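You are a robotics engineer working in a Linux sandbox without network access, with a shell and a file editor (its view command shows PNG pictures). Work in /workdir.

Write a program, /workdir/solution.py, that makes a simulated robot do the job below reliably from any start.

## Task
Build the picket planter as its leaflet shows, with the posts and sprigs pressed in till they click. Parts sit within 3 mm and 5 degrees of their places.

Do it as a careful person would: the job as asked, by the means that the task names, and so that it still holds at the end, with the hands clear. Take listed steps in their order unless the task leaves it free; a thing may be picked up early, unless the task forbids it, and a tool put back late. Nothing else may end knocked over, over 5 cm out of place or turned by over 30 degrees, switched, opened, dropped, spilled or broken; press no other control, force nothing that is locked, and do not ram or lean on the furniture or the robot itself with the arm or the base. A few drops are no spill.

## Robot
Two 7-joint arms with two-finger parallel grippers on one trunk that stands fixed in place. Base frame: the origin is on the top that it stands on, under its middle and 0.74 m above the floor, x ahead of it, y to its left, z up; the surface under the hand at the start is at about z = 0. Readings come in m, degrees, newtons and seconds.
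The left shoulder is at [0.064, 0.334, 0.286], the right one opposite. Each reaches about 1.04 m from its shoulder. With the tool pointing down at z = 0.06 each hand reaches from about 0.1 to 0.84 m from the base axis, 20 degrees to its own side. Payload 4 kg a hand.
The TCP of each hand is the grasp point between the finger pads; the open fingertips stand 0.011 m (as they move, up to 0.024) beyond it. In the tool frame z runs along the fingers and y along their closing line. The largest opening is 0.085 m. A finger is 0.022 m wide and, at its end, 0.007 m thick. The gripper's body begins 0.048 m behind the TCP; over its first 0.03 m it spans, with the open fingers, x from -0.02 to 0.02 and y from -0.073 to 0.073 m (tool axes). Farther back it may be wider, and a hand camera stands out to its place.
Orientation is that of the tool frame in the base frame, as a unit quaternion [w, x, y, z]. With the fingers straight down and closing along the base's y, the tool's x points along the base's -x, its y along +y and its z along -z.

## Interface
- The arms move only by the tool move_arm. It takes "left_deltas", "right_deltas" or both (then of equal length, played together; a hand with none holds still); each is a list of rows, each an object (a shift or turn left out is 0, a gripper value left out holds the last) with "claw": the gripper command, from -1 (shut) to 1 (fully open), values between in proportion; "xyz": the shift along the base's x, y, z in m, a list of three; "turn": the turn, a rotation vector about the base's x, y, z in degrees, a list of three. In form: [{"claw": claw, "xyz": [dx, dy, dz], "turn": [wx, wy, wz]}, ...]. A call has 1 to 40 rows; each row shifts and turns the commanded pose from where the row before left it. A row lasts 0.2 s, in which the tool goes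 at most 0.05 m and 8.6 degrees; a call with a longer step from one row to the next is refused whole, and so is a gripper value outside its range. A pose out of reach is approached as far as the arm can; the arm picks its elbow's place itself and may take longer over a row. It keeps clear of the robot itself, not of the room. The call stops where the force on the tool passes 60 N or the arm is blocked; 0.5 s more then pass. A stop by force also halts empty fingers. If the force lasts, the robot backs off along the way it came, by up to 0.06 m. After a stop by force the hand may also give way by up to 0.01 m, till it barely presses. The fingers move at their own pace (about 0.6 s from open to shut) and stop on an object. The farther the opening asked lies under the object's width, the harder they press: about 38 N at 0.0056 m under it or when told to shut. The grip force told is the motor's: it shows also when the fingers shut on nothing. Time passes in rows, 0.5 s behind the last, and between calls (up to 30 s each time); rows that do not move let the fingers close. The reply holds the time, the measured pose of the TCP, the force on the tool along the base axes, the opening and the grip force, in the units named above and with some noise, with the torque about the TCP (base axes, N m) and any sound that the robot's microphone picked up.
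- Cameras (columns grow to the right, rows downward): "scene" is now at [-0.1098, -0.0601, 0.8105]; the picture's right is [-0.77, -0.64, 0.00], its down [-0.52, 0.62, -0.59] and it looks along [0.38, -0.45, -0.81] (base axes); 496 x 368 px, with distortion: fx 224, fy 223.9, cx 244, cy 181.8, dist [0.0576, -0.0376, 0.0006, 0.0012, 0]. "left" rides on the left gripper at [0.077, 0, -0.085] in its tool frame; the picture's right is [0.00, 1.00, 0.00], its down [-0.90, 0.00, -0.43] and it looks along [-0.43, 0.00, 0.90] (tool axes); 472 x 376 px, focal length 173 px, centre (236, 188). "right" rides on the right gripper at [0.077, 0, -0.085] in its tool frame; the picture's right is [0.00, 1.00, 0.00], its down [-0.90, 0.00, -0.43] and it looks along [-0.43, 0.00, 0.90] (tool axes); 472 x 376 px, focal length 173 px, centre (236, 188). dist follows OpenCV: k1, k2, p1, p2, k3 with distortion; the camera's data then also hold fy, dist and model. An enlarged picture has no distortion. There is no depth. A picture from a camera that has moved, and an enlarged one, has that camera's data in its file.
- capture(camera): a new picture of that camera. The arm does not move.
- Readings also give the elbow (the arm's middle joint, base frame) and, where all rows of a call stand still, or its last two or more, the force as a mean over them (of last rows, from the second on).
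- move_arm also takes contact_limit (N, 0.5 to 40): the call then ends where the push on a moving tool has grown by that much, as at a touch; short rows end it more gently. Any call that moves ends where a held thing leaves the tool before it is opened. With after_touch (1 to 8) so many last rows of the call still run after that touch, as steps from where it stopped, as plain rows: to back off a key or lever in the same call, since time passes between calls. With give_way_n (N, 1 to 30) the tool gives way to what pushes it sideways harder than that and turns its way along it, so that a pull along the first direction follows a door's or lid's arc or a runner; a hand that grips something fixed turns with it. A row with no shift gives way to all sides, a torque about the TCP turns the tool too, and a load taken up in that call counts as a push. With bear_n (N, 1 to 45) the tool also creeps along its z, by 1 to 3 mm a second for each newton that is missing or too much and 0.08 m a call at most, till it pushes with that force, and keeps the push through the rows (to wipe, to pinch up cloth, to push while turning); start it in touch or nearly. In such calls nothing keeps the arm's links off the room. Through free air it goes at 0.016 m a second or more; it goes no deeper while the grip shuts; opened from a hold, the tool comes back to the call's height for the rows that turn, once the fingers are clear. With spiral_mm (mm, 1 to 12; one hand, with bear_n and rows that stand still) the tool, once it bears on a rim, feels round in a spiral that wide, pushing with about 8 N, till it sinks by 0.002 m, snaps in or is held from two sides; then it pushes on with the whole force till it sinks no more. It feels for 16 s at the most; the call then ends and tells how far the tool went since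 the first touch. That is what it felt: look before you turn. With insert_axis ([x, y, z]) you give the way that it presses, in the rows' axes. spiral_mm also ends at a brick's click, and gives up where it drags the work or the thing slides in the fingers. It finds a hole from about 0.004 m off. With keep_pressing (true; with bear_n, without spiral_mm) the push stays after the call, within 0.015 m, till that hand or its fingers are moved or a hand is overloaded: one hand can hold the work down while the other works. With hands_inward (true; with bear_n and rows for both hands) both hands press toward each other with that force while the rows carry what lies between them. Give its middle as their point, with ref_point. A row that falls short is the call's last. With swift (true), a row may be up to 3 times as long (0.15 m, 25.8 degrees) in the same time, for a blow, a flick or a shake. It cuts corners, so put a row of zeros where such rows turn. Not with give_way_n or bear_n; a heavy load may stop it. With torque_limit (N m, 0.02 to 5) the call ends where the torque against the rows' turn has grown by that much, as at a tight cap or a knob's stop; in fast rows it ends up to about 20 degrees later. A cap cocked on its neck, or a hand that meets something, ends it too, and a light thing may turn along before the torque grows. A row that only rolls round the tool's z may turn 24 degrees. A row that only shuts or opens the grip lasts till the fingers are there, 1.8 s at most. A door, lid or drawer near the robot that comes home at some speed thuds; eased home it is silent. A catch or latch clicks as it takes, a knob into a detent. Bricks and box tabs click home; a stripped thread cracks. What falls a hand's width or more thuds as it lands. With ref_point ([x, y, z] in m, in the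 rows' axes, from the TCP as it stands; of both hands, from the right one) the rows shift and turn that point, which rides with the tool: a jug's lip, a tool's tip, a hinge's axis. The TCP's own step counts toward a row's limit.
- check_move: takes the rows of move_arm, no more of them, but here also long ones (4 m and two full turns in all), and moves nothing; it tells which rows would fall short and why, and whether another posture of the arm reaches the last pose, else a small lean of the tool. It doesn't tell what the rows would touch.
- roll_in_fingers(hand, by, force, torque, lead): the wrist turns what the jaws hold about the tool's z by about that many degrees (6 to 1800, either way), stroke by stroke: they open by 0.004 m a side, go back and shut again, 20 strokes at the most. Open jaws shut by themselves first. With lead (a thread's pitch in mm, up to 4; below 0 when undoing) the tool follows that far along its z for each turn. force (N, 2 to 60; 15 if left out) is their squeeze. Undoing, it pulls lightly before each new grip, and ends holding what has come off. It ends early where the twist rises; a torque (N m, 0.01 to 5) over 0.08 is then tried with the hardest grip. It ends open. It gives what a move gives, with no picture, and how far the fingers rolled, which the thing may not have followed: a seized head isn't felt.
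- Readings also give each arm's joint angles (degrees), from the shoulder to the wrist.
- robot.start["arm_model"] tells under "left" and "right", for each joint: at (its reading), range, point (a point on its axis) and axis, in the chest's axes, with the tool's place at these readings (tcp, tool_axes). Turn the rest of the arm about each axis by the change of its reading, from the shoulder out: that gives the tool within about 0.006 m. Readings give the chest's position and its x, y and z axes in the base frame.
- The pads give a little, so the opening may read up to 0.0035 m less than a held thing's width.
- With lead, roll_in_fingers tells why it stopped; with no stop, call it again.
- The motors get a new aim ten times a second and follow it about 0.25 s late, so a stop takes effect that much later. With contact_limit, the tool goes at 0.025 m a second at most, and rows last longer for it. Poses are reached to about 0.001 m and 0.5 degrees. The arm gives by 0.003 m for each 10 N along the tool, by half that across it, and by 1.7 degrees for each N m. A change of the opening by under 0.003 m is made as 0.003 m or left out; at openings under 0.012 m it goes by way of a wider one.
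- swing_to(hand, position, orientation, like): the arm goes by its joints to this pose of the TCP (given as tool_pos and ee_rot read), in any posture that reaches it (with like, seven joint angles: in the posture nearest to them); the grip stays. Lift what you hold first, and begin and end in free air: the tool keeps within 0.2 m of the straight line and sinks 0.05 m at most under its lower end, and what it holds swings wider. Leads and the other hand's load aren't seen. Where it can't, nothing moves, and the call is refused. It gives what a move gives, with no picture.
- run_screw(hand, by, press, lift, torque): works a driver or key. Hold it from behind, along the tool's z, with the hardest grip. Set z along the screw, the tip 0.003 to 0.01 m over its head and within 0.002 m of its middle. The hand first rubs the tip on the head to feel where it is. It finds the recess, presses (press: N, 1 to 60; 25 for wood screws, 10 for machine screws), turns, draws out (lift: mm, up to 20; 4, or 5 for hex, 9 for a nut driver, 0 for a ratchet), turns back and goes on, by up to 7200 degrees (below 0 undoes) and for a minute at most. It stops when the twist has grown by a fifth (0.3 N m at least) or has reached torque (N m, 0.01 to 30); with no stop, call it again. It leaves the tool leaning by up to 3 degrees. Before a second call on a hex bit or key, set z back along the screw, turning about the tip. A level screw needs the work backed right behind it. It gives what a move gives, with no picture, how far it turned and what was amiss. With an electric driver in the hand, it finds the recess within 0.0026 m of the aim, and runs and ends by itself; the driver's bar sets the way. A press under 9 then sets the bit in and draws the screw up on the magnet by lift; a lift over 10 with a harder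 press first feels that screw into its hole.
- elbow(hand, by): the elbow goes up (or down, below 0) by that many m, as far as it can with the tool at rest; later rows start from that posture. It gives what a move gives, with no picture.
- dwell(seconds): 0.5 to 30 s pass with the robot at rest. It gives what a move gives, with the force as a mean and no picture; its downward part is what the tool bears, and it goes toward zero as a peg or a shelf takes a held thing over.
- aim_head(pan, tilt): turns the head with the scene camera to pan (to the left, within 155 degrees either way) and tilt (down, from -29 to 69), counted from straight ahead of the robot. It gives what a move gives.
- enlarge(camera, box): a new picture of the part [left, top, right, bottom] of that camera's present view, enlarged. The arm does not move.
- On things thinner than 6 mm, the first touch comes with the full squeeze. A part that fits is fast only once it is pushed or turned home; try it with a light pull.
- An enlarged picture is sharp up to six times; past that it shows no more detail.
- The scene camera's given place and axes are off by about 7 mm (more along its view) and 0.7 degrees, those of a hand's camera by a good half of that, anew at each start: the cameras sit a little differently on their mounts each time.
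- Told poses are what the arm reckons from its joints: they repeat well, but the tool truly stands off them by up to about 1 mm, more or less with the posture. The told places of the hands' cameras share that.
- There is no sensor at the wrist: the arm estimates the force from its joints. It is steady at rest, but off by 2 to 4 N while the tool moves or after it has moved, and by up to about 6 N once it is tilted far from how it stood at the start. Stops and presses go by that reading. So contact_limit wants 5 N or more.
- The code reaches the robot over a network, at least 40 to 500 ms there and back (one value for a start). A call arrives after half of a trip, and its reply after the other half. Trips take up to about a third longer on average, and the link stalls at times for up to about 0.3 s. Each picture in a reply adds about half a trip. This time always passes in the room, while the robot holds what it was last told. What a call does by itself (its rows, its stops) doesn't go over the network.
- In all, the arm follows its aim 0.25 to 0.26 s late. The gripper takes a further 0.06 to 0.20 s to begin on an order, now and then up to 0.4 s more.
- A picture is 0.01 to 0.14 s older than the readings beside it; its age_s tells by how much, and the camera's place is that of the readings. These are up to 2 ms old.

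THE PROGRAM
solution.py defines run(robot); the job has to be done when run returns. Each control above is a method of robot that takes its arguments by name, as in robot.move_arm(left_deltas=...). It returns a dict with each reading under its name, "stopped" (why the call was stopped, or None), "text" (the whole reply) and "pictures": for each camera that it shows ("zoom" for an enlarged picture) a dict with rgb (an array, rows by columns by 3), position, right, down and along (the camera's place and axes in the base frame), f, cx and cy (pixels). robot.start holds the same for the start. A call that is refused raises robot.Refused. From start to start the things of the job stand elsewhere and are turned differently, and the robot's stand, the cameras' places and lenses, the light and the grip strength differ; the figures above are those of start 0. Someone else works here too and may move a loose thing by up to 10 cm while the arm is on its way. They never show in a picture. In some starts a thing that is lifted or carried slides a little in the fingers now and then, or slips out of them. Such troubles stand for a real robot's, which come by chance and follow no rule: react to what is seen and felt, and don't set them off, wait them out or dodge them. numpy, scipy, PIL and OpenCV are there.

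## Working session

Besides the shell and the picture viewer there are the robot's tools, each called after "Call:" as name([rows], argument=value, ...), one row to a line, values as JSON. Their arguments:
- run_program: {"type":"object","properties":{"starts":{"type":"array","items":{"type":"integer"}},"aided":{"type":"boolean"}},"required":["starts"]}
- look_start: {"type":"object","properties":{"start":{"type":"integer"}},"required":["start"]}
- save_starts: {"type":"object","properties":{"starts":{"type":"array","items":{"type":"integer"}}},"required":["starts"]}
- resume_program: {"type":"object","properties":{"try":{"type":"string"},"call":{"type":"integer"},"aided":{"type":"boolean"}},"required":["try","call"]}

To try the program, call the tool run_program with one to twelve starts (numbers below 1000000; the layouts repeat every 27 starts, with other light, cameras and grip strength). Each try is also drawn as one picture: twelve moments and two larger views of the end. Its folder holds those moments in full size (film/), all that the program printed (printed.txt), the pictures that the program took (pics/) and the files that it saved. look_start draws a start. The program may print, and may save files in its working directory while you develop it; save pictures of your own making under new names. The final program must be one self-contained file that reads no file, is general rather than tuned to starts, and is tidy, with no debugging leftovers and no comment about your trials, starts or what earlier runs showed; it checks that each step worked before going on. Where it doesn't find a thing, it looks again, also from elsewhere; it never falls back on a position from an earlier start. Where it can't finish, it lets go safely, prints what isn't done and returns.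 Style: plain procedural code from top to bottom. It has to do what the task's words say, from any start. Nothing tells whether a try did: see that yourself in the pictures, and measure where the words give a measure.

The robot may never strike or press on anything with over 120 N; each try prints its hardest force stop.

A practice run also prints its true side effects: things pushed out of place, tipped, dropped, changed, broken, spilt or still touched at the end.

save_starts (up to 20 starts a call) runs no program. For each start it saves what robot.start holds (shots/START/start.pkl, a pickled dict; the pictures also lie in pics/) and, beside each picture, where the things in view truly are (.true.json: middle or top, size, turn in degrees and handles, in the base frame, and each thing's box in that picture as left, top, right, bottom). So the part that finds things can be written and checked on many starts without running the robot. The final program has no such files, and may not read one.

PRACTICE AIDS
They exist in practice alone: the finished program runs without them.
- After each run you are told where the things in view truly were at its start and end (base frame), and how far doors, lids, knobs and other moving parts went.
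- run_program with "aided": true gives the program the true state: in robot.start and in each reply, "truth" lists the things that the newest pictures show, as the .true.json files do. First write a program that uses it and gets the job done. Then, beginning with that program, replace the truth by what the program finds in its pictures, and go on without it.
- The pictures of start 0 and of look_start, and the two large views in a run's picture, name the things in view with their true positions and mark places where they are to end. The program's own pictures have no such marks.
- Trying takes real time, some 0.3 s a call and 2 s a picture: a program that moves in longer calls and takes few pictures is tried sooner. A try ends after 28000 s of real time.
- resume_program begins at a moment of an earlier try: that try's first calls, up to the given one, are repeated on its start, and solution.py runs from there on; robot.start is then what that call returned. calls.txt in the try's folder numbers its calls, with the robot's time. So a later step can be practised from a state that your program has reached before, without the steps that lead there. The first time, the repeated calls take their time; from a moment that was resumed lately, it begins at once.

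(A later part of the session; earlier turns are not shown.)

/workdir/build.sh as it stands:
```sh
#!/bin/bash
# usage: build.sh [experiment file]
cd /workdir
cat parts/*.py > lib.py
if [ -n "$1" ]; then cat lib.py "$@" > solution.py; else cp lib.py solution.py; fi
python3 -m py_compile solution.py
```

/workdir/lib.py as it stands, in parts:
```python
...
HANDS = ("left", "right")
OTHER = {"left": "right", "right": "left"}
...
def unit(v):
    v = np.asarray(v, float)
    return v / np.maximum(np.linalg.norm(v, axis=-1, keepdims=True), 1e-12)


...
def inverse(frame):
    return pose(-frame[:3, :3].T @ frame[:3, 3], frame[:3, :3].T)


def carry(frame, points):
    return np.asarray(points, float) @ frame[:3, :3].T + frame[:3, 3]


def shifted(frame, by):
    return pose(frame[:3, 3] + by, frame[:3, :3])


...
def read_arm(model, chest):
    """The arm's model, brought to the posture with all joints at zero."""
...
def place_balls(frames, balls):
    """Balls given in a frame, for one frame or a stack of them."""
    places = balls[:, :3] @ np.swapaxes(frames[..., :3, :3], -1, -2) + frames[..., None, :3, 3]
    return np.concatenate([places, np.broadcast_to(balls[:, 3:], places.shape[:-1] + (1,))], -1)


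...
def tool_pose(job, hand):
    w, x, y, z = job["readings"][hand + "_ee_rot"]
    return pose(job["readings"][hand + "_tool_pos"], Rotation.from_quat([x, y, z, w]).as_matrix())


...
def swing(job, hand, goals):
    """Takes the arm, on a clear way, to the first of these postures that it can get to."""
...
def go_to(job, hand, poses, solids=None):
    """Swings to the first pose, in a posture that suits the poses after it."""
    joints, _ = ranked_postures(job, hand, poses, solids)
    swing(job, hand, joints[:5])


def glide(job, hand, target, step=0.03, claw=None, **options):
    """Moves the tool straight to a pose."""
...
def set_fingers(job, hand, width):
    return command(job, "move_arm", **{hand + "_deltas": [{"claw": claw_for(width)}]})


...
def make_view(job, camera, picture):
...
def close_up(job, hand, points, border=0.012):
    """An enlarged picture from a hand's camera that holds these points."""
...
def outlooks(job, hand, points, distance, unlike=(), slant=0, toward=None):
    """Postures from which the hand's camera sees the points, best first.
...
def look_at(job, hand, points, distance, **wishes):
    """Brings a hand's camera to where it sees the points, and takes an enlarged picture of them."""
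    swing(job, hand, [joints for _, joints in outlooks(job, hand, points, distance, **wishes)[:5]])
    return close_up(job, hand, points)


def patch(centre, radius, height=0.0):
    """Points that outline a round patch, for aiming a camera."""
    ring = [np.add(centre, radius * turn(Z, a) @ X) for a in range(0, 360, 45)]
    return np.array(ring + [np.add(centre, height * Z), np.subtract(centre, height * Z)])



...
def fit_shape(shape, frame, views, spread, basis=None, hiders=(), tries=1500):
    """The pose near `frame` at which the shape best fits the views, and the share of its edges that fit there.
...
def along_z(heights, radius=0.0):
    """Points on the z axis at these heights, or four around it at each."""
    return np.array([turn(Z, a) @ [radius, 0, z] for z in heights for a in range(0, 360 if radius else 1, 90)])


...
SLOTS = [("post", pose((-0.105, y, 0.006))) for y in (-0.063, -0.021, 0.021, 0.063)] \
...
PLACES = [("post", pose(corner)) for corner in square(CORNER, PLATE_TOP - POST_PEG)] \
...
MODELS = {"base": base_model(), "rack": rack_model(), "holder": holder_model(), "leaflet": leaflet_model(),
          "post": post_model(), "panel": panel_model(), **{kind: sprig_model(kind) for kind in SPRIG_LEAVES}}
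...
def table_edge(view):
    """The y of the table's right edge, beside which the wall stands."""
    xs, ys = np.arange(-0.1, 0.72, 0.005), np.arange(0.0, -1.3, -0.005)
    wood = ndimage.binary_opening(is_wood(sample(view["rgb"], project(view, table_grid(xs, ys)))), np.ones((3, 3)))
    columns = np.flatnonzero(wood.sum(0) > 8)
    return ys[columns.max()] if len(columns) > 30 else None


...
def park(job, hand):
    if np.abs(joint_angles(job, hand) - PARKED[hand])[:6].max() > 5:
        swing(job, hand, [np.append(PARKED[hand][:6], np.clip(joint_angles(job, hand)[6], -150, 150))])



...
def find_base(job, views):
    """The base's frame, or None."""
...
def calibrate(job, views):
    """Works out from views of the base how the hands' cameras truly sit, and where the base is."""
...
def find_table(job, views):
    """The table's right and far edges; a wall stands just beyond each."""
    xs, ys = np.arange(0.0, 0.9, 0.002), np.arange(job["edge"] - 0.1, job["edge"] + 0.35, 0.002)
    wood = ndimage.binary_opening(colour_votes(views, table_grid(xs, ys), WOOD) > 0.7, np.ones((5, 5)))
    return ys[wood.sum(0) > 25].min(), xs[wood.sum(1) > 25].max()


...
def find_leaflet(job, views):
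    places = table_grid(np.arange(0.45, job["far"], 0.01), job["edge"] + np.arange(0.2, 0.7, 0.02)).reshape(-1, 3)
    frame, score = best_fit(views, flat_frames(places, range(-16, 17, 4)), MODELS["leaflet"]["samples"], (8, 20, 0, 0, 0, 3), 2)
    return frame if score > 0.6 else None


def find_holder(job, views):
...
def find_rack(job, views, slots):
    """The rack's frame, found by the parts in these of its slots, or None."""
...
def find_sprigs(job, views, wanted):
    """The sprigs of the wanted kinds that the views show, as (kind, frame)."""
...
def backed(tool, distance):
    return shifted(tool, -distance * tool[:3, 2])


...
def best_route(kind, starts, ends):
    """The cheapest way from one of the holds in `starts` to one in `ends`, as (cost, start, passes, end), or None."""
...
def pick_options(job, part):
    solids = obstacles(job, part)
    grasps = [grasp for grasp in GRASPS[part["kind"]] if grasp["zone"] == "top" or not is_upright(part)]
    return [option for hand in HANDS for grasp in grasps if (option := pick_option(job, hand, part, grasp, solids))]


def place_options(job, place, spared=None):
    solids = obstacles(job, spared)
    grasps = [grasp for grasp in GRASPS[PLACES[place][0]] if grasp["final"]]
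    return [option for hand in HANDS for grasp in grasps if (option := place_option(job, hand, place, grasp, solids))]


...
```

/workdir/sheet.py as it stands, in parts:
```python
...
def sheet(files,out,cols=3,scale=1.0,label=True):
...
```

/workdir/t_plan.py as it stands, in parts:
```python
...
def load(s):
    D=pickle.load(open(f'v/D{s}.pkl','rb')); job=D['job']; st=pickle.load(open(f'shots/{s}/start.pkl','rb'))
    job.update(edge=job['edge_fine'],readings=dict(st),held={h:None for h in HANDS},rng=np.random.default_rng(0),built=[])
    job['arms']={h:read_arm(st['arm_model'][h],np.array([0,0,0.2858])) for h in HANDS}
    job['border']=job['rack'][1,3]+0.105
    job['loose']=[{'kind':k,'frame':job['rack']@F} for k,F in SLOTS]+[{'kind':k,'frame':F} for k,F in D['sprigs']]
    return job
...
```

```bash
cd /workdir && cat exp/base.py exp/e6.py t_plan.py t_none.py shapes_p.py sheet.py t_find.py t_base.py
```

```text
import pickle
def obstacles(job):
    return job['solids']
def new_job(robot):
    st=robot.start
    job={'robot':robot,'readings':{k:v for k,v in st.items() if k.startswith(HANDS)},'held':{h:None for h in HANDS},
         'rng':np.random.default_rng(0),'mount_error':{c:np.eye(4) for c in ('left','right','scene')}}
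    job['arms']={h:read_arm(st['arm_model'][h],np.array([0,0,0.2858])) for h in HANDS}
    job['aim']={h:tool_pose(job,h) for h in HANDS}
    job['twist_wish']=0
    job['edge']=table_edge(make_view(job,'scene',st['pictures']['scene']))
    job['solids']=[slab((-1,-2,-1),(2,2,0.0)),slab((-0.1,-2,0),(2,2,0.2)),box(pose((0.605,0,0.143),turn(Y,20)),(0.005,2,0.16)),slab((0.73,-2,0),(2,2,2)),slab((-2,-3,-1),(2,job['edge']-0.03,2))]+POLE
    return job
def aim_camera(eye,target,x_hint,row=-15):
    """Tool pose whose camera is at eye and sees target that many degrees off its middle row."""
    along=unit(np.subtract(target,eye))
    R=axes_along(along,x_hint)   # x = toward picture top
    cam=pose(eye,R@np.column_stack([Y,-X,Z])@turn(X,row))
    return cam@inverse(CAMERA_MOUNT)
def state(job,h):
    r=job['readings']; return '%s %s %s op %.4f gf %.0f F %s'%(h,r[h+'_tool_pos'],r[h+'_joint angles'],r[h+'_opening'],r[h+'_grasp_force'],r[h+'_contact_force'])

import time
def run(robot):
    job=new_job(robot); D={'truth':{},'edge':job['edge'],'survey':[],'left':[],'right':[]}
    def note(tr):
        for t in tr: D['truth'][(t['name'],tuple(t['centre']))]=t
    note(robot.start['truth'])
    raw=robot.enlarge
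    class R:
        def __getattr__(s,k):
            if k=='enlarge':
                def f(**a):
                    r=raw(**a); note(r.get('truth',[])); return r
                return f
            return getattr(robot,k)
    job['robot']=R()
    D['start']=[make_view(job,c,robot.start['pictures'][c]) for c in ('scene','left','right')]
    e=job['edge']
    job['solids'][1]=slab((-0.1,-2,0),(2,2,0.22))
    park(job,'left')
    h='right'
    for c in [(0.45,e+0.54),(0.47,e+0.18),(0.28,e+0.12),(0.08,e+0.14),(0.1,e+0.5),(0.28,e+0.4)]:
        o=outlooks(job,h,patch([*c,0.02],0.17),0.42)
        swing(job,h,[q for _,q in o[:5]])
        D['survey'].append(close_up(job,h,patch([*c,0.02],0.23)))
    T=list(D['truth'].values())
    base=[t for t in T if t['name']=='planter base'][0]
    job['twist_wish']=0.5
    job['solids'][1]=slab((-0.1,-2,0),(2,2,0.12))
    job['solids'].append(slab((-0.1,e+0.75,0),(2,2,0.22)))
    for t in T:
        if 'sprig' in t['name'] and t['tilt']<30 and 'holder' not in t['name']: job['solids'].append(rod([*t['centre'][:2],0],[*t['centre'][:2],0.19],0.03))
    for h in ('right','left'):
        park(job,OTHER[h])
        for k in range(3):
            D[h].append(look_at(job,h,patch([*base['centre'][:2],0.04],0.105),0.27,unlike=D[h],slant=15))
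    D['truth']=list(D['truth'].values())
    pickle.dump(D,open('views.pkl','wb'))
from lib import *
import pickle,sys,time
print({k:len(v) for k,v in GRASPS.items()})
def lean(g): return int(round(np.degrees(np.arctan2(-g['tool'][0,2],-g['tool'][2,2]))))
def load(s):
    D=pickle.load(open(f'v/D{s}.pkl','rb')); job=D['job']; st=pickle.load(open(f'shots/{s}/start.pkl','rb'))
    job.update(edge=job['edge_fine'],readings=dict(st),held={h:None for h in HANDS},rng=np.random.default_rng(0),built=[])
    job['arms']={h:read_arm(st['arm_model'][h],np.array([0,0,0.2858])) for h in HANDS}
    job['border']=job['rack'][1,3]+0.105
    job['loose']=[{'kind':k,'frame':job['rack']@F} for k,F in SLOTS]+[{'kind':k,'frame':F} for k,F in D['sprigs']]
    return job
def show(o): return '%s%s%d'%(o['hand'][0].upper(),o['grasp']['zone'][0],lean(o['grasp']))
if __name__=='__main__':
  for s in (sys.argv[1:] or (0,1,2,3,6,7,9,13,19,21,23,26)):
    job=load(s); out=[]; t=time.time()
    for place,(kind,F) in enumerate(PLACES):
        ends=place_options(job,place)
        parts=[p for p in job['loose'] if p['kind']==kind]
        part=parts[-1] if kind in('post','panel') else parts[0]
        starts=pick_options(job,part)
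        r=best_route(kind,starts,ends)
        if r is None: out.append('%s NONE(%d,%d)'%(kind[:2],len(starts),len(ends)))
        else: out.append('%s %s>%s%s %.1f'%(kind[:2],show(r[1]),''.join(show(p)+'>' for p in r[2][:-1]),show(r[3]) if r[2] else '',r[0]))
        job['loose']=[p for p in job['loose'] if p is not part]; job['built'].append(place)
    print(s,' | '.join(out),'t %.0f'%(time.time()-t),flush=True)
from t_plan import *
from sheet import sheet
ims=[]
for s in (0,2,3,6,19,26):
    job=load(s); job['built']=list(range(8)); job['loose']=job['loose'][8:]
    for part in job['loose']:
        o=pick_options(job,part)
        if len(o)>9: continue
        k=part['kind']; F=part['frame']; solids=obstacles(job,part); res=[]
        for g in GRASPS[k]:
            tools=F@turns_of(k)@g['tool']
            st=np.stack([tools @ pose(-back * Z) for back in (0, 0.015, 0.04)], 1)
            room=gaps(place_balls(st,hand_balls(g['open'])),solids+column(job['arms']['right']),0.01).min((1,2))
            res.append((round(room.max()*1000,1),g['zone'],lean(g),round(float(tools[room.argmax(),2,1]),2)))
        print(s,k,'tip',F[:3,3].round(3),'head',sprig_marks(k,F)[1].round(3),'edge %.3f'%job['edge'],[show(x) for x in o],[tuple(map(lambda v: float(v) if not isinstance(v,str) else v,r)) for r in sorted(res)[::-1][:4]])
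        D=pickle.load(open(f'v/D{s}.pkl','rb')); c=carry(F,[0,0,0.09])
        v=max(D['survey'],key=lambda v:lookup(v,patch(c,0.1))[2].sum()-np.linalg.norm(v['frame'][:2,3]-c[:2]))
        im=sample(v['rgb'],project(v,table_grid(c[0]-np.arange(-188,188)*0.0009,c[1]-np.arange(-236,236)*0.0009,0.02)))[:,:,::-1].copy()
        cv2.putText(im,f'{s} {k} {len(o)}',(5,20),0,0.7,(255,255,0),2); ims.append(im)
sheet(ims,'v/a.png',4,0.9)
from lib import *
def base_shape(p):
    H=[np.array([0,0,p['top']])]+[turn(Z,a)@[p['ring'],0,p['top']] for a in range(0,360,60)]
    marks=[circle_points(h,p['hr']) for h in H]
    c,s=p['corner'],p['sock']
    for k in range(4):
        sq=[turn(Z,90*k)@[c+a*s,c+b*s,p['plate']] for a,b in((-1,-1),(1,-1),(1,1),(-1,1))]
        marks+=[line_points(sq[i],sq[(i+1)%4]) for i in range(4)]
    return faceted_shape([corners_of((-.084,-.084,0),(.084,.084,p['plate'])),corners_of((-p['foam'],-p['foam'],p['plate']),(p['foam'],p['foam'],p['top']))],marks)
def post_shape(p):
    c=p['core']
    pcs=[np.vstack([corners_of((-c,-c,0),(c,c,p['coretop'])),[[0,0,p['apex']]]])]
    o=p['outer']
    rib=np.vstack([corners_of((p['inner'],p['inner'],0),(o,o,p['ribcut'])),corners_of((p['inner2'],p['inner2'],p['ribtop']),(o,o,p['ribtop']))[::2]])
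    pcs+=[rib@turn(Z,90*k).T for k in range(4)]
    return faceted_shape(pcs)
def panel_shape(p):
    pcs=[]
    for lo,hi in((p['r0'],p['r1']),(p['r2'],p['r3'])):
        pcs.append(corners_of((-p['rl'],-p['rt'],lo),(p['rl'],p['rt'],hi)))
        pcs.append(corners_of((-p['tl'],-p['tt'],lo),(p['tl'],p['tt'],hi)))
    for x in(-p['px'],0,p['px']):
        pcs.append(np.vstack([corners_of((x-p['pw'],-p['pt'],0),(x+p['pw'],p['pt'],p['ps'])),[[x,-p['pt'],p['pa']],[x,p['pt'],p['pa']]]]))
    return faceted_shape(pcs)
def draw(view,items,scale=2,gamma=0.8):
    im=cv2.resize(view['rgb'][:,:,::-1],None,fx=scale,fy=scale,interpolation=cv2.INTER_CUBIC)
    im=(255*(im/255.)**gamma).astype('u1')
    for it in items:
        shape,frame=it[:2]
        e=visible_edges(shape,frame,view,it[2] if len(it)>2 else ())
        for p in project(view,carry(frame,e[:,:3])):
            cv2.circle(im,tuple(int(round(x)) for x in (p+0.5)*scale-0.5),1,(0,0,255),-1)
    return im
def fit_params(maker,p,keys,frame,views,free,mount=False,hiders=(),reaches=(8,6,4,3,2,2,1.5,1.5),skip=None):
    """joint refinement of shape parameters, pose and (optionally) the camera mount, by matched-edge least squares"""
    p=dict(p); E=np.eye(4)
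    for v in views: find_edges(v); v['f0']=v['frame'].copy()
    for reach in reaches:
        sh=maker(p); sv=[maker(dict(p,**{k:p[k]+1e-6})) for k in keys]
        J=[];r=[]
        for v in views:
            e=visible_edges(sh,frame,v,hiders)
            t,n,f=match_edges(v,frame,e,reach); e,t,n=e[f],t[f],n[f]
            def miss(vv,fr,ee): return ((edge_pixels(vv,fr,ee)[0]-t)*n).sum(-1)
            m=miss(v,frame,e); cols=[]
            from scipy.spatial import cKDTree
            for s2 in sv:
                idx=cKDTree(s2['edges']*[1,1,1,.01,.01,.01]).query(e*[1,1,1,.01,.01,.01])[1]
                d=(miss(v,frame,s2['edges'][idx])-m)/1e-6
                cols.append(np.where(np.abs(d)<2e4,d,0))
            for i in free: cols.append((miss(v,nudged(frame,np.eye(6)[i]*1e-6),e)-m)/1e-6)
            if mount:
                for i in range(6): cols.append((miss(dict(v,frame=nudged(v['frame'],np.eye(6)[i]*1e-6)),frame,e)-m)/1e-6)
            J.append(np.array(cols).T); r.append(m)
        J=np.vstack(J); r=np.concatenate(r); x=np.zeros(J.shape[1])
        for _ in range(5):
            w=1/(1+((r+J@x)/(0.3*reach))**2)
            x=-np.linalg.solve(J.T*w@J+np.eye(len(x))*1e4,J.T*w@r)
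        for i,k in enumerate(keys): p[k]+=x[i]
        st=np.zeros(6); st[free]=x[len(keys):len(keys)+len(free)]; frame=nudged(frame,st)
        if mount:
            E=nudged(E,x[-6:])
            for v in views: v['frame']=v['f0']@E
    print({k:round(1000*p[k],2) for k in p},'n',len(r),'med',np.median(np.abs(r+J@x)).round(2),'pose',(frame[:3,3]*1000).round(1),Rotation.from_matrix(frame[:3,:3]).as_euler('ZYX',degrees=True).round(2))
    if mount: print('mount',(E[:3,3]*1000).round(2),Rotation.from_matrix(E[:3,:3]).as_rotvec(degrees=True).round(2))
    return p,frame,E
import cv2,numpy as np,sys
def sheet(files,out,cols=3,scale=1.0,label=True):
    ims=[]
    for x in files:
        im=cv2.imread(x) if isinstance(x,str) else x
        im=cv2.resize(im,(int(472*scale),int(376*scale)),interpolation=cv2.INTER_CUBIC if scale>=1 else cv2.INTER_AREA)
        if label and isinstance(x,str): cv2.putText(im,x.split('/')[-1][:-4],(3,14),0,0.45,(255,255,0),1)
        ims.append(im)
    while len(ims)%cols: ims.append(np.zeros_like(ims[0]))
    cv2.imwrite(out,np.vstack([np.hstack(ims[i:i+cols]) for i in range(0,len(ims),cols)]))
if __name__=='__main__':
    sheet(sys.argv[4:],sys.argv[1],int(sys.argv[2]),float(sys.argv[3]))
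from lib import *
from shapes_p import draw
import pickle,glob,sys,time
np.set_printoptions(precision=3,suppress=True,linewidth=170)
for s in (sys.argv[1:] or (0,1,2,3,6,7,9,13,19,21,23,26)):
    D=pickle.load(open(f'v/D{s}.pkl','rb')); t=[time.time()]
    job=D['job']; V=D['survey']
    e0=job['edge']; job['edge'],job['far']=find_table(job,V); t+=[time.time()]
    L=find_leaflet(job,V); t+=[time.time()]
    H=find_holder(job,V); t+=[time.time()]
    R,sc=find_rack(job,V,SLOTS); t+=[time.time()]
    job.update(leaflet=L,holder=H,rack=R)
    S=find_sprigs(job,V,['tall']+['blossom']*2+['short']*4); t+=[time.time()]
    f=lambda F: None if F is None else (*F[:2,3].round(3).tolist(),round(float(heading(F[:3,0])),1))
    P=sorted([t for t in D['truth'] if 'panel' in t['name']],key=lambda t:t['centre'][0])[1]
    print(s,'R',f(R),P['centre'][:2],P['yaw']+90,round(sc,2),np.diff(t).round(1))
    T=[t for t in D['truth'] if 'mandarin' in t['name'] or 'blossom' in t['name']]
    o=[]
    for k,F in S:
        c=carry(F,[0,0,{'tall':.0985,'short':.0795,'blossom':.0825}[k]])
        tt=min(T,key=lambda t:np.linalg.norm(c-t['centre']))
        o.append('%s%s%s %.2f %.0f'%(k[0],'' if k in tt['name'] else '!!','^' if F[2,2]>0.9 else '',standing_score(V,k,F) if F[2,2]>0.9 else lying_score(V,k,F),1000*np.linalg.norm(c-tt['centre'])))
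    print('    ',len(S),' | '.join(o))
    D['sprigs']=S
    for v in V:
        for key in('colours','slopes','edge_distance'): v.pop(key,None)
    job['edge_fine']=job['edge']; job['edge']=e0
    pickle.dump(D,open(f'v/D{s}.pkl','wb'))
from lib import *
import pickle,glob,sys,time
np.set_printoptions(precision=2,suppress=True,linewidth=170)
for f in sorted(glob.glob('runs/01[34]_start*/views.pkl')):
    D=pickle.load(open(f,'rb')); t=time.time()
    job={'edge':D['edge'],'mount_error':{}}
    job['base']=b0=find_base(job,D['survey']); t1=time.time()
    T=[t for t in D['truth'] if 'base' in t['name']][0]
    s,r=calibrate(job,D['right']+D['left'])
    print(f[5:-10],(b0[:2,3]-T['centre'][:2])*1000,(job['base'][:2,3]-T['centre'][:2])*1000,round((heading(job['base'][:3,0])-T['yaw']+90)%180-90,2),len(s),np.sqrt((r[:-12].reshape(-1,6)**2).mean(0)),*[pose_error(np.eye(4),job['mount_error'][h])/in_steps([1]*6) for h in HANDS],round(t1-t,1),round(time.time()-t1,1))
    for k in('survey','left','right'):
        for v in D[k]:
            v['frame']=v['told']@job['mount_error'][v['camera']]
            for key in('colours','slopes','edge_distance'): v.pop(key,None)
    D['job']=job; pickle.dump(D,open('v/D%s.pkl'%f[14:-10],'wb'))
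```

```bash
cd /workdir && sed -i "s/sprig_marks(k,F)\[1\]/carry(F,[0,0,SPRIG_LEAVES[k]+HEAD])/" t_none.py && ./build.sh && time python3 t_none.py
```

```text
{'post': 28, 'panel': 41, 'tall': 53, 'blossom': 53, 'short': 41}
0 blossom tip [ 0.159 -0.63   0.005] head [ 0.31  -0.655  0.031] edge -0.735 [] [(0.6, 'top', 120.0, -0.25), (0.6, 'top', -120.0, 0.25), (-4.1, 'top', -36.0, 0.1), (-4.7, 'top', 108.0, 0.0)]
2 short tip [ 0.11  -0.735  0.022] head [ 0.187 -0.613  0.025] edge -0.883 ['Rl-75', 'Rl75', 'Rl-90', 'Rl90', 'Rl-105', 'Rl105', 'Rl-120', 'Rl120'] [(10.0, 'low', 120.0, -0.0), (10.0, 'low', 105.0, -0.0), (10.0, 'low', 90.0, 0.26), (10.0, 'low', -75.0, 0.0)]
3 blossom tip [ 0.14  -0.498  0.007] head [ 0.13  -0.65   0.032] edge -0.686 ['Rt-120', 'Rt-108', 'Rt120', 'Rl-75', 'Rl75', 'Rl-75', 'Rl75', 'Rl-90', 'Rl90'] [(10.0, 'top', 120.0, 0.25), (10.0, 'top', -108.0, 0.01), (10.0, 'top', -120.0, 0.01), (7.9, 'low', 75.0, -0.01)]
3 short tip [ 0.303 -0.626  0.01 ] head [ 0.442 -0.661  0.029] edge -0.686 ['Rl-75', 'Rl75', 'Rl-90', 'Rl90', 'Rl-105', 'Rl105', 'Rl-120', 'Rl120'] [(4.9, 'low', 120.0, -0.01), (4.0, 'low', 75.0, 0.25), (4.0, 'low', -75.0, -0.25), (3.9, 'low', 90.0, 0.25)]
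3 short tip [ 0.575 -0.591  0.021] head [ 0.433 -0.616  0.033] edge -0.686 ['Rt-120', 'Rt120', 'Rl-75', 'Rl75', 'Rl-90', 'Rl90', 'Rl-105', 'Rl105'] [(10.0, 'low', 105.0, 0.05), (10.0, 'low', 90.0, 0.05), (10.0, 'low', 75.0, 0.05), (10.0, 'low', -75.0, -0.05)]
6 short tip [ 0.109 -0.418  0.026] head [ 0.252 -0.394  0.027] edge -0.484 [] [(-3.1, 'top', -36.0, 0.39), (-5.7, 'top', 108.0, -0.01), (-5.7, 'top', -108.0, 0.01), (-6.1, 'top', 60.0, -0.27)]
6 blossom tip [ 0.155 -0.244  0.001] head [ 0.137 -0.393  0.039] edge -0.484 ['Ll-75', 'Ll75', 'Ll105', 'Ll-75', 'Ll75', 'Ll90', 'Ll-105'] [(4.8, 'low', 105.0, -0.01), (4.2, 'low', -105.0, 0.01), (3.9, 'low', -90.0, 0.01), (2.5, 'low', 90.0, 0.24)]
6 short tip [ 0.305 -0.459  0.027] head [ 0.16  -0.45   0.024] edge -0.484 ['Rl-120', 'Rl120', 'Rl-135', 'Rl135'] [(4.9, 'low', 120.0, -0.48), (4.9, 'low', -120.0, 0.48), (4.7, 'low', 135.0, -0.48), (4.7, 'low', -135.0, 0.48)]
19 blossom tip [ 0.091 -0.43   0.043] head [ 0.235 -0.486  0.028] edge -0.737 [] [(-8.0, 'low', 120.0, -0.96), (-8.0, 'low', 105.0, -0.96), (-8.0, 'low', -105.0, 0.96), (-8.0, 'low', -120.0, 0.96)]
19 short tip [-0.008 -0.444  0.001] head [ 0.128 -0.405  0.033] edge -0.737 [] [(2.4, 'low', -90.0, 0.03), (0.9, 'low', 105.0, -0.03), (0.9, 'low', -105.0, 0.03), (-0.2, 'low', 120.0, -0.03)]
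26 tall tip [ 0.479 -0.608  0.005] head [ 0.31  -0.672  0.033] edge -0.684 [] [(-1.7, 'low', 75.0, -0.49), (-1.7, 'low', -75.0, 0.49), (-1.8, 'low', 90.0, -0.49), (-1.8, 'low', -90.0, 0.49)]
26 short tip [ 0.534 -0.59   0.026] head [ 0.414 -0.673  0.024] edge -0.684 ['Rl-75', 'Rl75', 'Rl-90', 'Rl90', 'Rl-105', 'Rl105', 'Rl-120', 'Rl120'] [(10.0, 'low', 120.0, 0.26), (10.0, 'low', 105.0, -0.0), (10.0, 'low', -105.0, 0.0), (10.0, 'low', -120.0, 0.0)]
26 blossom tip [ 0.213 -0.63   0.006] head [ 0.061 -0.658  0.022] edge -0.684 [] [(0.8, 'top', 84.0, -0.5), (0.8, 'top', -84.0, 0.5), (0.3, 'top', 96.0, -0.5), (0.3, 'top', -96.0, 0.5)]
real	0m36.011s
user	0m36.075s
sys	0m0.136s
```

View /workdir/v/a.png

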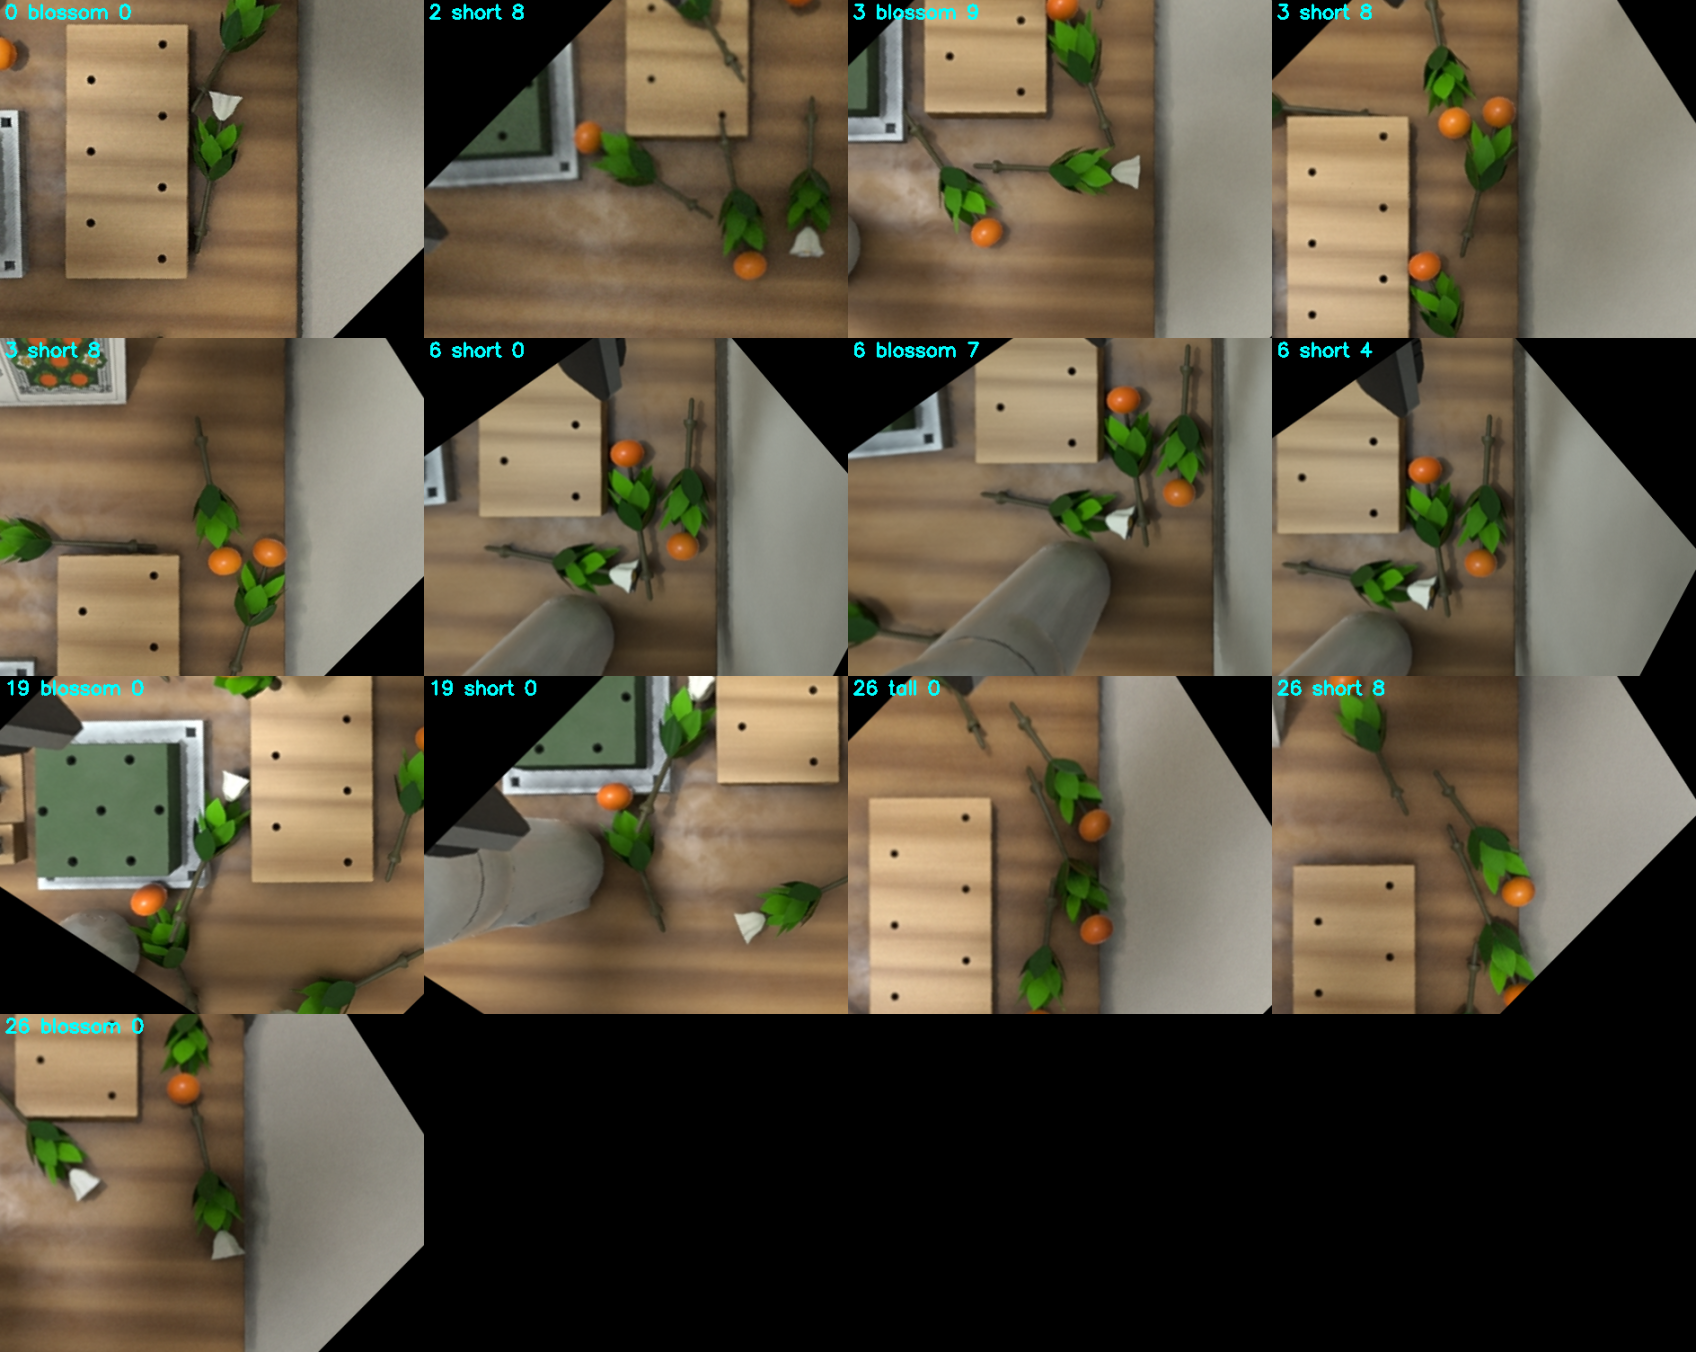

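```bash
cd /workdir && cat > parts/54_survey.py <<'EOF'


# ---------------------------------------------------------------- taking stock

OVERVIEW = [(0.45, 0.54), (0.47, 0.18), (0.28, 0.12), (0.08, 0.14), (0.1, 0.5), (0.28, 0.4)]


def new_job(robot):
    start = robot.start
    job = {"robot": robot, "readings": {key: value for key, value in start.items() if key.startswith(HANDS)},
           "arms": {hand: read_arm(start["arm_model"][hand], np.array(start["chest position"])) for hand in HANDS},
           "mount_error": {camera: np.eye(4) for camera in (*HANDS, "scene")}, "held": dict.fromkeys(HANDS), "rng": np.random.default_rng(0),
           "far": 0.685, "base": None, "rack": None, "holder": None, "leaflet": None, "loose": [], "built": [], "twist_wish": 0.5}
    job["aim"] = {hand: tool_pose(job, hand) for hand in HANDS}
    job["edge"] = table_edge(make_view(job, "scene", start["pictures"]["scene"])) + 0.02
    return job


def overview(job, hand):
    """Pictures from above that together cover the work area."""
    park(job, OTHER[hand])
    views = []
    for x, y in OVERVIEW:
        centre = (x, job["edge"] + y - 0.02, 0.02)
        swing(job, hand, [joints for _, joints in outlooks(job, hand, patch(centre, 0.17), 0.42)[:5]])
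        views.append(close_up(job, hand, patch(centre, 0.23)))
    return views


def base_views(job):
    views = []
    for hand in ("right", "left"):
        park(job, OTHER[hand])
        for _ in range(3):
            own = [view for view in views if view["camera"] == hand]
            views.append(look_at(job, hand, patch(carry(job["base"], 0.04 * Z), 0.105), 0.33, unlike=own, slant=15))
    return views


def first_survey(job):
    views = overview(job, "right")
    job["base"] = find_base(job, views)
    calibrate(job, base_views(job))
    for view in views:
        view["frame"] = view["told"] @ job["mount_error"][view["camera"]]
    job["edge"], job["far"] = find_table(job, views)
    job["leaflet"] = find_leaflet(job, views)
    job["holder"] = find_holder(job, views)
    job["rack"] = find_rack(job, views, SLOTS)
    job["border"] = job["rack"][1, 3] + 0.105
    job["loose"] = [{"kind": kind, "frame": job["rack"] @ slot} for kind, slot in SLOTS]
    job["loose"] += [{"kind": kind, "frame": frame} for kind, frame in find_sprigs(job, views, [kind for kind, _ in PLACES[8:]])]
EOF
cat > exp/dev.py <<'EOF'


# ======== development harness
import pickle, time, os, sys
np.set_printoptions(precision=4, suppress=True, linewidth=200)
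class Spy:
    def __init__(s, robot, calls=0):
        s.r = robot; s.calls = calls; s.start = robot.start; s.Refused = robot.Refused; s.truth = robot.start.get('truth', []); s.verbose = False
    def __getattr__(s, k):
        f = getattr(s.r, k)
        def g(**a):
            s.calls += 1
            r = f(**a)
            s.last = r
            if r.get('pictures') and 'truth' in r: s.truth = r['truth']
            snd = [l for l in r['text'].splitlines() if 'sound' in l.lower() or 'click' in l or 'thud' in l]
            if r.get('stopped') or snd: print('   #%d %s t=%.0f stopped=%s %s' % (s.calls, k, r.get('time', 0), r.get('stopped'), snd))
            return r
        return g
def snapshot(job, tag=''):
    name = 'job_%d.pkl' % job['robot'].calls
    pickle.dump({k: v for k, v in job.items() if k != 'robot'}, open(name, 'wb')); print('== snapshot', name, tag)
def restore(robot, path):
    job = pickle.load(open(path, 'rb')); job['robot'] = Spy(robot, int(path.split('_')[-1][:-4])); return job
def state(job, h):
    r = job['readings']; return '%s %s op %.4f gf %.0f F %s M %s' % (h, r[h+'_tool_pos'], r[h+'_opening'], r[h+'_grasp_force'], r[h+'_contact_force'], r[h+'_moment'])
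def keep(view, name):
    pickle.dump({k: v for k, v in view.items() if k not in ('colours', 'slopes', 'edge_distance')}, open(name + '.pkl', 'wb'))
def fr(F):
    return '%s %s' % ((F[:3, 3] * 1000).round(1), Rotation.from_matrix(F[:3, :3]).as_euler('ZYX', degrees=True).round(1))
EOF
cat > exp/e7.py <<'EOF'
def run(robot):
    job = new_job(Spy(robot)); t=time.time()
    print(robot.start.keys()); print('can read', os.path.exists('/workdir/lib.py'), os.getcwd())
    first_survey(job); print('survey', time.time()-t)
    snapshot(job)
    print('base', fr(job['base']), 'rack', fr(job['rack']))
    for p in job['loose']: print(p['kind'], fr(p['frame']))
    part = job['loose'][3]
    cost, start, passes, end = best_route('post', pick_options(job, part), place_options(job, 0))
    hand, grasp = start['hand'], start['grasp']; print(hand, len(passes), grasp['tool'])
    park(job, OTHER[hand]); set_fingers(job, hand, grasp['open'])
    go_to(job, hand, start['way'])
    view = close_up(job, hand, place_balls(part['frame'], MODELS['post']['balls'])[:, :3], 0.04); keep(view, 'pre')
    F, share = fit_shape(MODELS['post']['shape'], part['frame'], [view], (10, 10, 2, 1, 1, 6))
    print('fit', fr(F), share, [(t['name'], t['centre'], t['yaw'], t['size']) for t in job['robot'].truth if 'post' in t['name']])
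    tool = F @ inverse(part['frame']) @ start['tool']
    glide(job, hand, backed(tool, 0.035)); glide(job, hand, tool, 0.01, contact_limit=8); print(state(job, hand))
    r = set_fingers(job, hand, 0); print(r['text'])
    glide(job, hand, shifted(tool, 0.03 * Z), 0.01); print(state(job, hand))
    glide(job, hand, shifted(tool, 0.16 * Z)); print(state(job, hand))
    job['held'][hand] = {'kind': 'post', 'grasp': grasp, 'grip': inverse(tool) @ F}; job['loose'].pop(3)
    G = tool_pose(job, hand) @ job['held'][hand]['grip']
    keep(close_up(job, hand, carry(G, along_z([0, 0.1])), 0.015), 'held')
    snapshot(job)
    pts = carry(G, along_z([-0.01, 0.04], 0.01)); views = []
    for way in (G[:3, :3] @ unit([1, 0.1, 0.3]), G[:3, :3] @ unit([-1, -0.1, 0.3]), G[:3, :3] @ unit([0.1, -1, 0.3])):
        try:
            o = outlooks(job, OTHER[hand], pts, 0.25, toward=way, unlike=views)
            swing(job, OTHER[hand], [q for _, q in o[:5]]); views.append(close_up(job, OTHER[hand], pts)); keep(views[-1], 'side%d' % len(views))
        except Trouble as e: print(e)
EOF
./build.sh exp/dev.py exp/e7.py; python3 -c "
import pickle; s=pickle.load(open('shots/0/start.pkl','rb')); print(s.keys())"
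```

```text
dict_keys(['stopped', 'text', 'time', 'left_tool_pos', 'left_ee_rot', 'left_contact_force', 'left_moment', 'left_opening', 'left_grasp_force', 'left_joint angles', 'left_elbow', 'right_tool_pos', 'right_ee_rot', 'right_contact_force', 'right_moment', 'right_opening', 'right_grasp_force', 'right_joint angles', 'right_elbow', 'chest position', 'chest axes', 'head pan, tilt', 'pictures', 'arm_model'])
```

Call:
run_program(starts=[0], aided=true)

```text
start 0: the program ran to its end; ended at 133 s after 64 calls; force stops 0; side effects: pp post0 is still touched; picture: runs/015_start0/film.png
truly, at the start (base frame, m): planter base middle [0.22, -0.368, 0.026], turned -88.0 degrees; fence panel middle [0.177, -0.16, 0.053], turned -92.0 degrees; fence panel middle [0.227, -0.162, 0.053], turned -92.0 degrees; fence panel middle [0.277, -0.163, 0.053], turned -92.0 degrees; fence panel middle [0.327, -0.165, 0.053], turned -92.0 degrees; corner post middle [0.124, -0.095, 0.058], turned -92.0 degrees; corner post middle [0.122, -0.137, 0.058], turned -92.0 degrees; corner post middle [0.121, -0.179, 0.058], turned -92.0 degrees; corner post middle [0.12, -0.221, 0.058], turned -92.0 degrees; tall mandarin sprig middle [0.426, -0.255, 0.017], turned 169.0 degrees; blossom sprig middle [0.24, -0.643, 0.018], turned 85.0 degrees; blossom sprig middle [0.035, -0.521, 0.018], turned -148.0 degrees; short mandarin sprig middle [0.373, -0.368, 0.025], turned -14.0 degrees; short mandarin sprig middle [0.374, -0.663, 0.025], turned 57.0 degrees; short mandarin sprig middle [0.458, -0.57, 0.025], turned -17.0 degrees; short mandarin sprig middle [0.465, -0.361, 0.025], turned -48.0 degrees
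truly, at the end (base frame, m): planter base middle [0.22, -0.368, 0.026], turned -88.0 degrees; fence panel middle [0.177, -0.16, 0.053], turned -92.0 degrees; fence panel middle [0.227, -0.162, 0.053], turned -92.0 degrees; fence panel middle [0.277, -0.163, 0.053], turned -92.0 degrees; fence panel middle [0.327, -0.165, 0.053], turned -92.0 degrees; corner post middle [0.123, -0.095, 0.217], turned -91.0 degrees; corner post middle [0.122, -0.137, 0.058], turned -92.0 degrees; corner post middle [0.121, -0.179, 0.058], turned -92.0 degrees; corner post middle [0.12, -0.221, 0.058], turned -92.0 degrees; tall mandarin sprig middle [0.426, -0.255, 0.017], turned 169.0 degrees; blossom sprig middle [0.035, -0.521, 0.018], turned -148.0 degrees; short mandarin sprig middle [0.373, -0.368, 0.025], turned -14.0 degrees; short mandarin sprig middle [0.458, -0.57, 0.025], turned -17.0 degrees; short mandarin sprig middle [0.465, -0.361, 0.025], turned -48.0 degrees; plain kefir jar middle [0.235, -0.02, 0.036], turned -90.0 degrees; fence rack middle [0.227, -0.162, 0.01], turned -92.0 degrees
ey 67.91497564315796
== snapshot job_30.pkl 
base [ 219.3 -368.     0. ] [91.7  0.   0. ] rack [ 228.5 -153.1   -0. ] [ 0.5  0.  -0. ]
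post [ 124. -217.    6.] [ 0.5  0.  -0. ]
post [ 123.7 -175.     6. ] [ 0.5  0.  -0. ]
post [ 123.3 -133.     6. ] [ 0.5  0.  -0. ]
post [122.9 -91.    6. ] [ 0.5  0.  -0. ]
panel [ 178.5 -153.5    4. ] [90.5  0.   0. ]
panel [ 228.5 -153.1    4. ] [90.5  0.   0. ]
panel [ 278.5 -152.6    4. ] [90.5  0.   0. ]
panel [ 328.5 -152.2    4. ] [90.5  0.   0. ]
blossom [  71.3 -594.1    6.2] [110.8  80.4  -6.2]
blossom [ 159.7 -630.     5.3] [-0.2 77.   9. ]
short [ 518.6 -305.2   29.4] [ 43.4  87.3 176.8]
short [ 386.  -291.2   27.3] [ 80.1  88.9 180. ]
short [ 303.3 -625.5   26.7] [ 72.1  88.5 100.6]
short [ 475.5 -493.3   27.5] [  98.    88.9 -158.8]
tall [ 385.1 -343.2    7.7] [64.1 86.4 -0.7]
right 0 [[-0.9848  0.      0.1736 -0.0014]
 [ 0.      1.      0.      0.    ]
 [-0.1736  0.     -0.9848  0.093 ]
 [ 0.      0.      0.      1.    ]]
fit [123.2 -95.3   6.3] [-1.6  0.1 -0.4] 0.8039867109634552 [('corner post', [0.124, -0.095, 0.058], -92.0, [0.018, 0.018, 0.103]), ('corner post', [0.122, -0.137, 0.058], -92.0, [0.018, 0.018, 0.103]), ('corner post', [0.121, -0.179, 0.058], -92.0, [0.018, 0.018, 0.103]), ('corner post', [0.12, -0.221, 0.058], -92.0, [0.018, 0.018, 0.103])]
right [0.1234, -0.0934, 0.0993] op 0.0284 gf 0 F [0.9, -0.5, 0.1] M [0.16, 0.19, 0.15]
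time: 86.7
left_tool_pos: [0.3223, 0.3284, 0.6641]
left_ee_rot: [0.284, 0.656, 0.635, 0.292]
left_contact_force: [1.2, -2.4, -2.7]
left_mean force: [1.29, -2.43, -2.6]
left_moment: [0.38, -0.32, 0.42]
left_opening: 0.0852
left_grasp_force: 0.0
left_joint angles: [-0.8, -28.1, 0.0, 75.2, -0.7, 84.8, -87.5]
left_elbow: [-0.138, 0.3329, 0.6569]
right_tool_pos: [0.1233, -0.0934, 0.0993]
right_ee_rot: [0.062, 0.714, 0.694, -0.066]
right_contact_force: [0.7, -0.3, 0.1]
right_mean force: [0.75, -0.33, 0.23]
right_moment: [0.11, 0.18, 0.16]
right_opening: 0.018
right_grasp_force: 37.9
right_joint angles: [76.2, 20.7, -1.1, 130.6, 3.6, 39.0, 8.2]
right_elbow: [0.1009, -0.187, 0.6799]
right joints allow a turn about the tool's z of: [240.0, -260.0]
chest position: [-0.0, -0.0, 0.2858]
chest axes: [[1.0, 0.0, 0.0], [0.0, 1.0, 0.0], [0.0, 0.0, 1.0]]
head pan, tilt: [-50.1, 53.7]
right [0.1235, -0.0933, 0.1297] op 0.0180 gf 38 F [0.3, -0.8, -2.2] M [-0.02, 0.09, 0.11]
right [0.1228, -0.0936, 0.2596] op 0.0180 gf 38 F [0.1, -2.0, -2.6] M [0.09, 0.07, -0.16]
== snapshot job_42.pkl
```

```bash
cd /workdir && head -5 runs/015_start0/printed.txt | cut -c1-600; tail -28 runs/015_start0/calls.txt | cut -c1-150; cat > show.py <<'EOF'
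import sys,pickle,cv2,numpy as np
from sheet import sheet
d=sys.argv[1]; ims=[]
for n in sys.argv[4:]:
    v=pickle.load(open(f'{d}/{n}.pkl','rb')); im=(255*(v['rgb'][:,:,::-1]/255.)**0.8).astype('u1'); cv2.putText(im,n,(3,14),0,0.5,(255,255,0),1); ims.append(im)
sheet(ims,'v/a.png',int(sys.argv[2]),float(sys.argv[3]))
EOF
ls runs/015_start0; python3 show.py runs/015_start0 3 1.2 pre held side1 side2 side3
```

```text
dict_keys(['stopped', 'text', 'time', 'left_tool_pos', 'left_ee_rot', 'left_contact_force', 'left_moment', 'left_opening', 'left_grasp_force', 'left_joint angles', 'left_elbow', 'right_tool_pos', 'right_ee_rot', 'right_contact_force', 'right_moment', 'right_opening', 'right_grasp_force', 'right_joint angles', 'right_elbow', 'chest position', 'chest axes', 'head pan, tilt', 'truth', 'pictures', 'arm_model'])
can read True /workdir/runs/015_start0
survey 67.91497564315796
== snapshot job_30.pkl 
base [ 219.3 -368.     0. ] [91.7  0.   0. ] rack [ 228.5 -153.1   -0. ] [ 0.5  0.  -0. ]
36 82.3 s enlarge
37 83.5 s move_arm
38 85.5 s move_arm
39 86.7 s move_arm
40 87.9 s move_arm
41 89.5 s move_arm
42 89.5 s enlarge
43 93.5 s swing_to
44 93.6 s enlarge
45 97.1 s swing_to
46 99.0 s swing_to
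47 101.1 s swing_to
48 103.2 s swing_to
49 105.3 s swing_to
50 107.3 s swing_to
51 109.1 s swing_to
52 112.9 s swing_to
53 114.2 s swing_to
54 114.3 s enlarge
55 117.1 s swing_to
56 120.4 s swing_to
57 122.5 s swing_to
58 125.0 s swing_to
59 127.3 s swing_to
60 129.1 s swing_to
61 130.7 s swing_to
62 132.6 s swing_to
63 132.7 s enlarge
calls.txt
film
film.png
held.pkl
job_30.pkl
job_42.pkl
pics
pre.pkl
printed.txt
side1.pkl
side2.pkl
side3.pkl
solution.py
```

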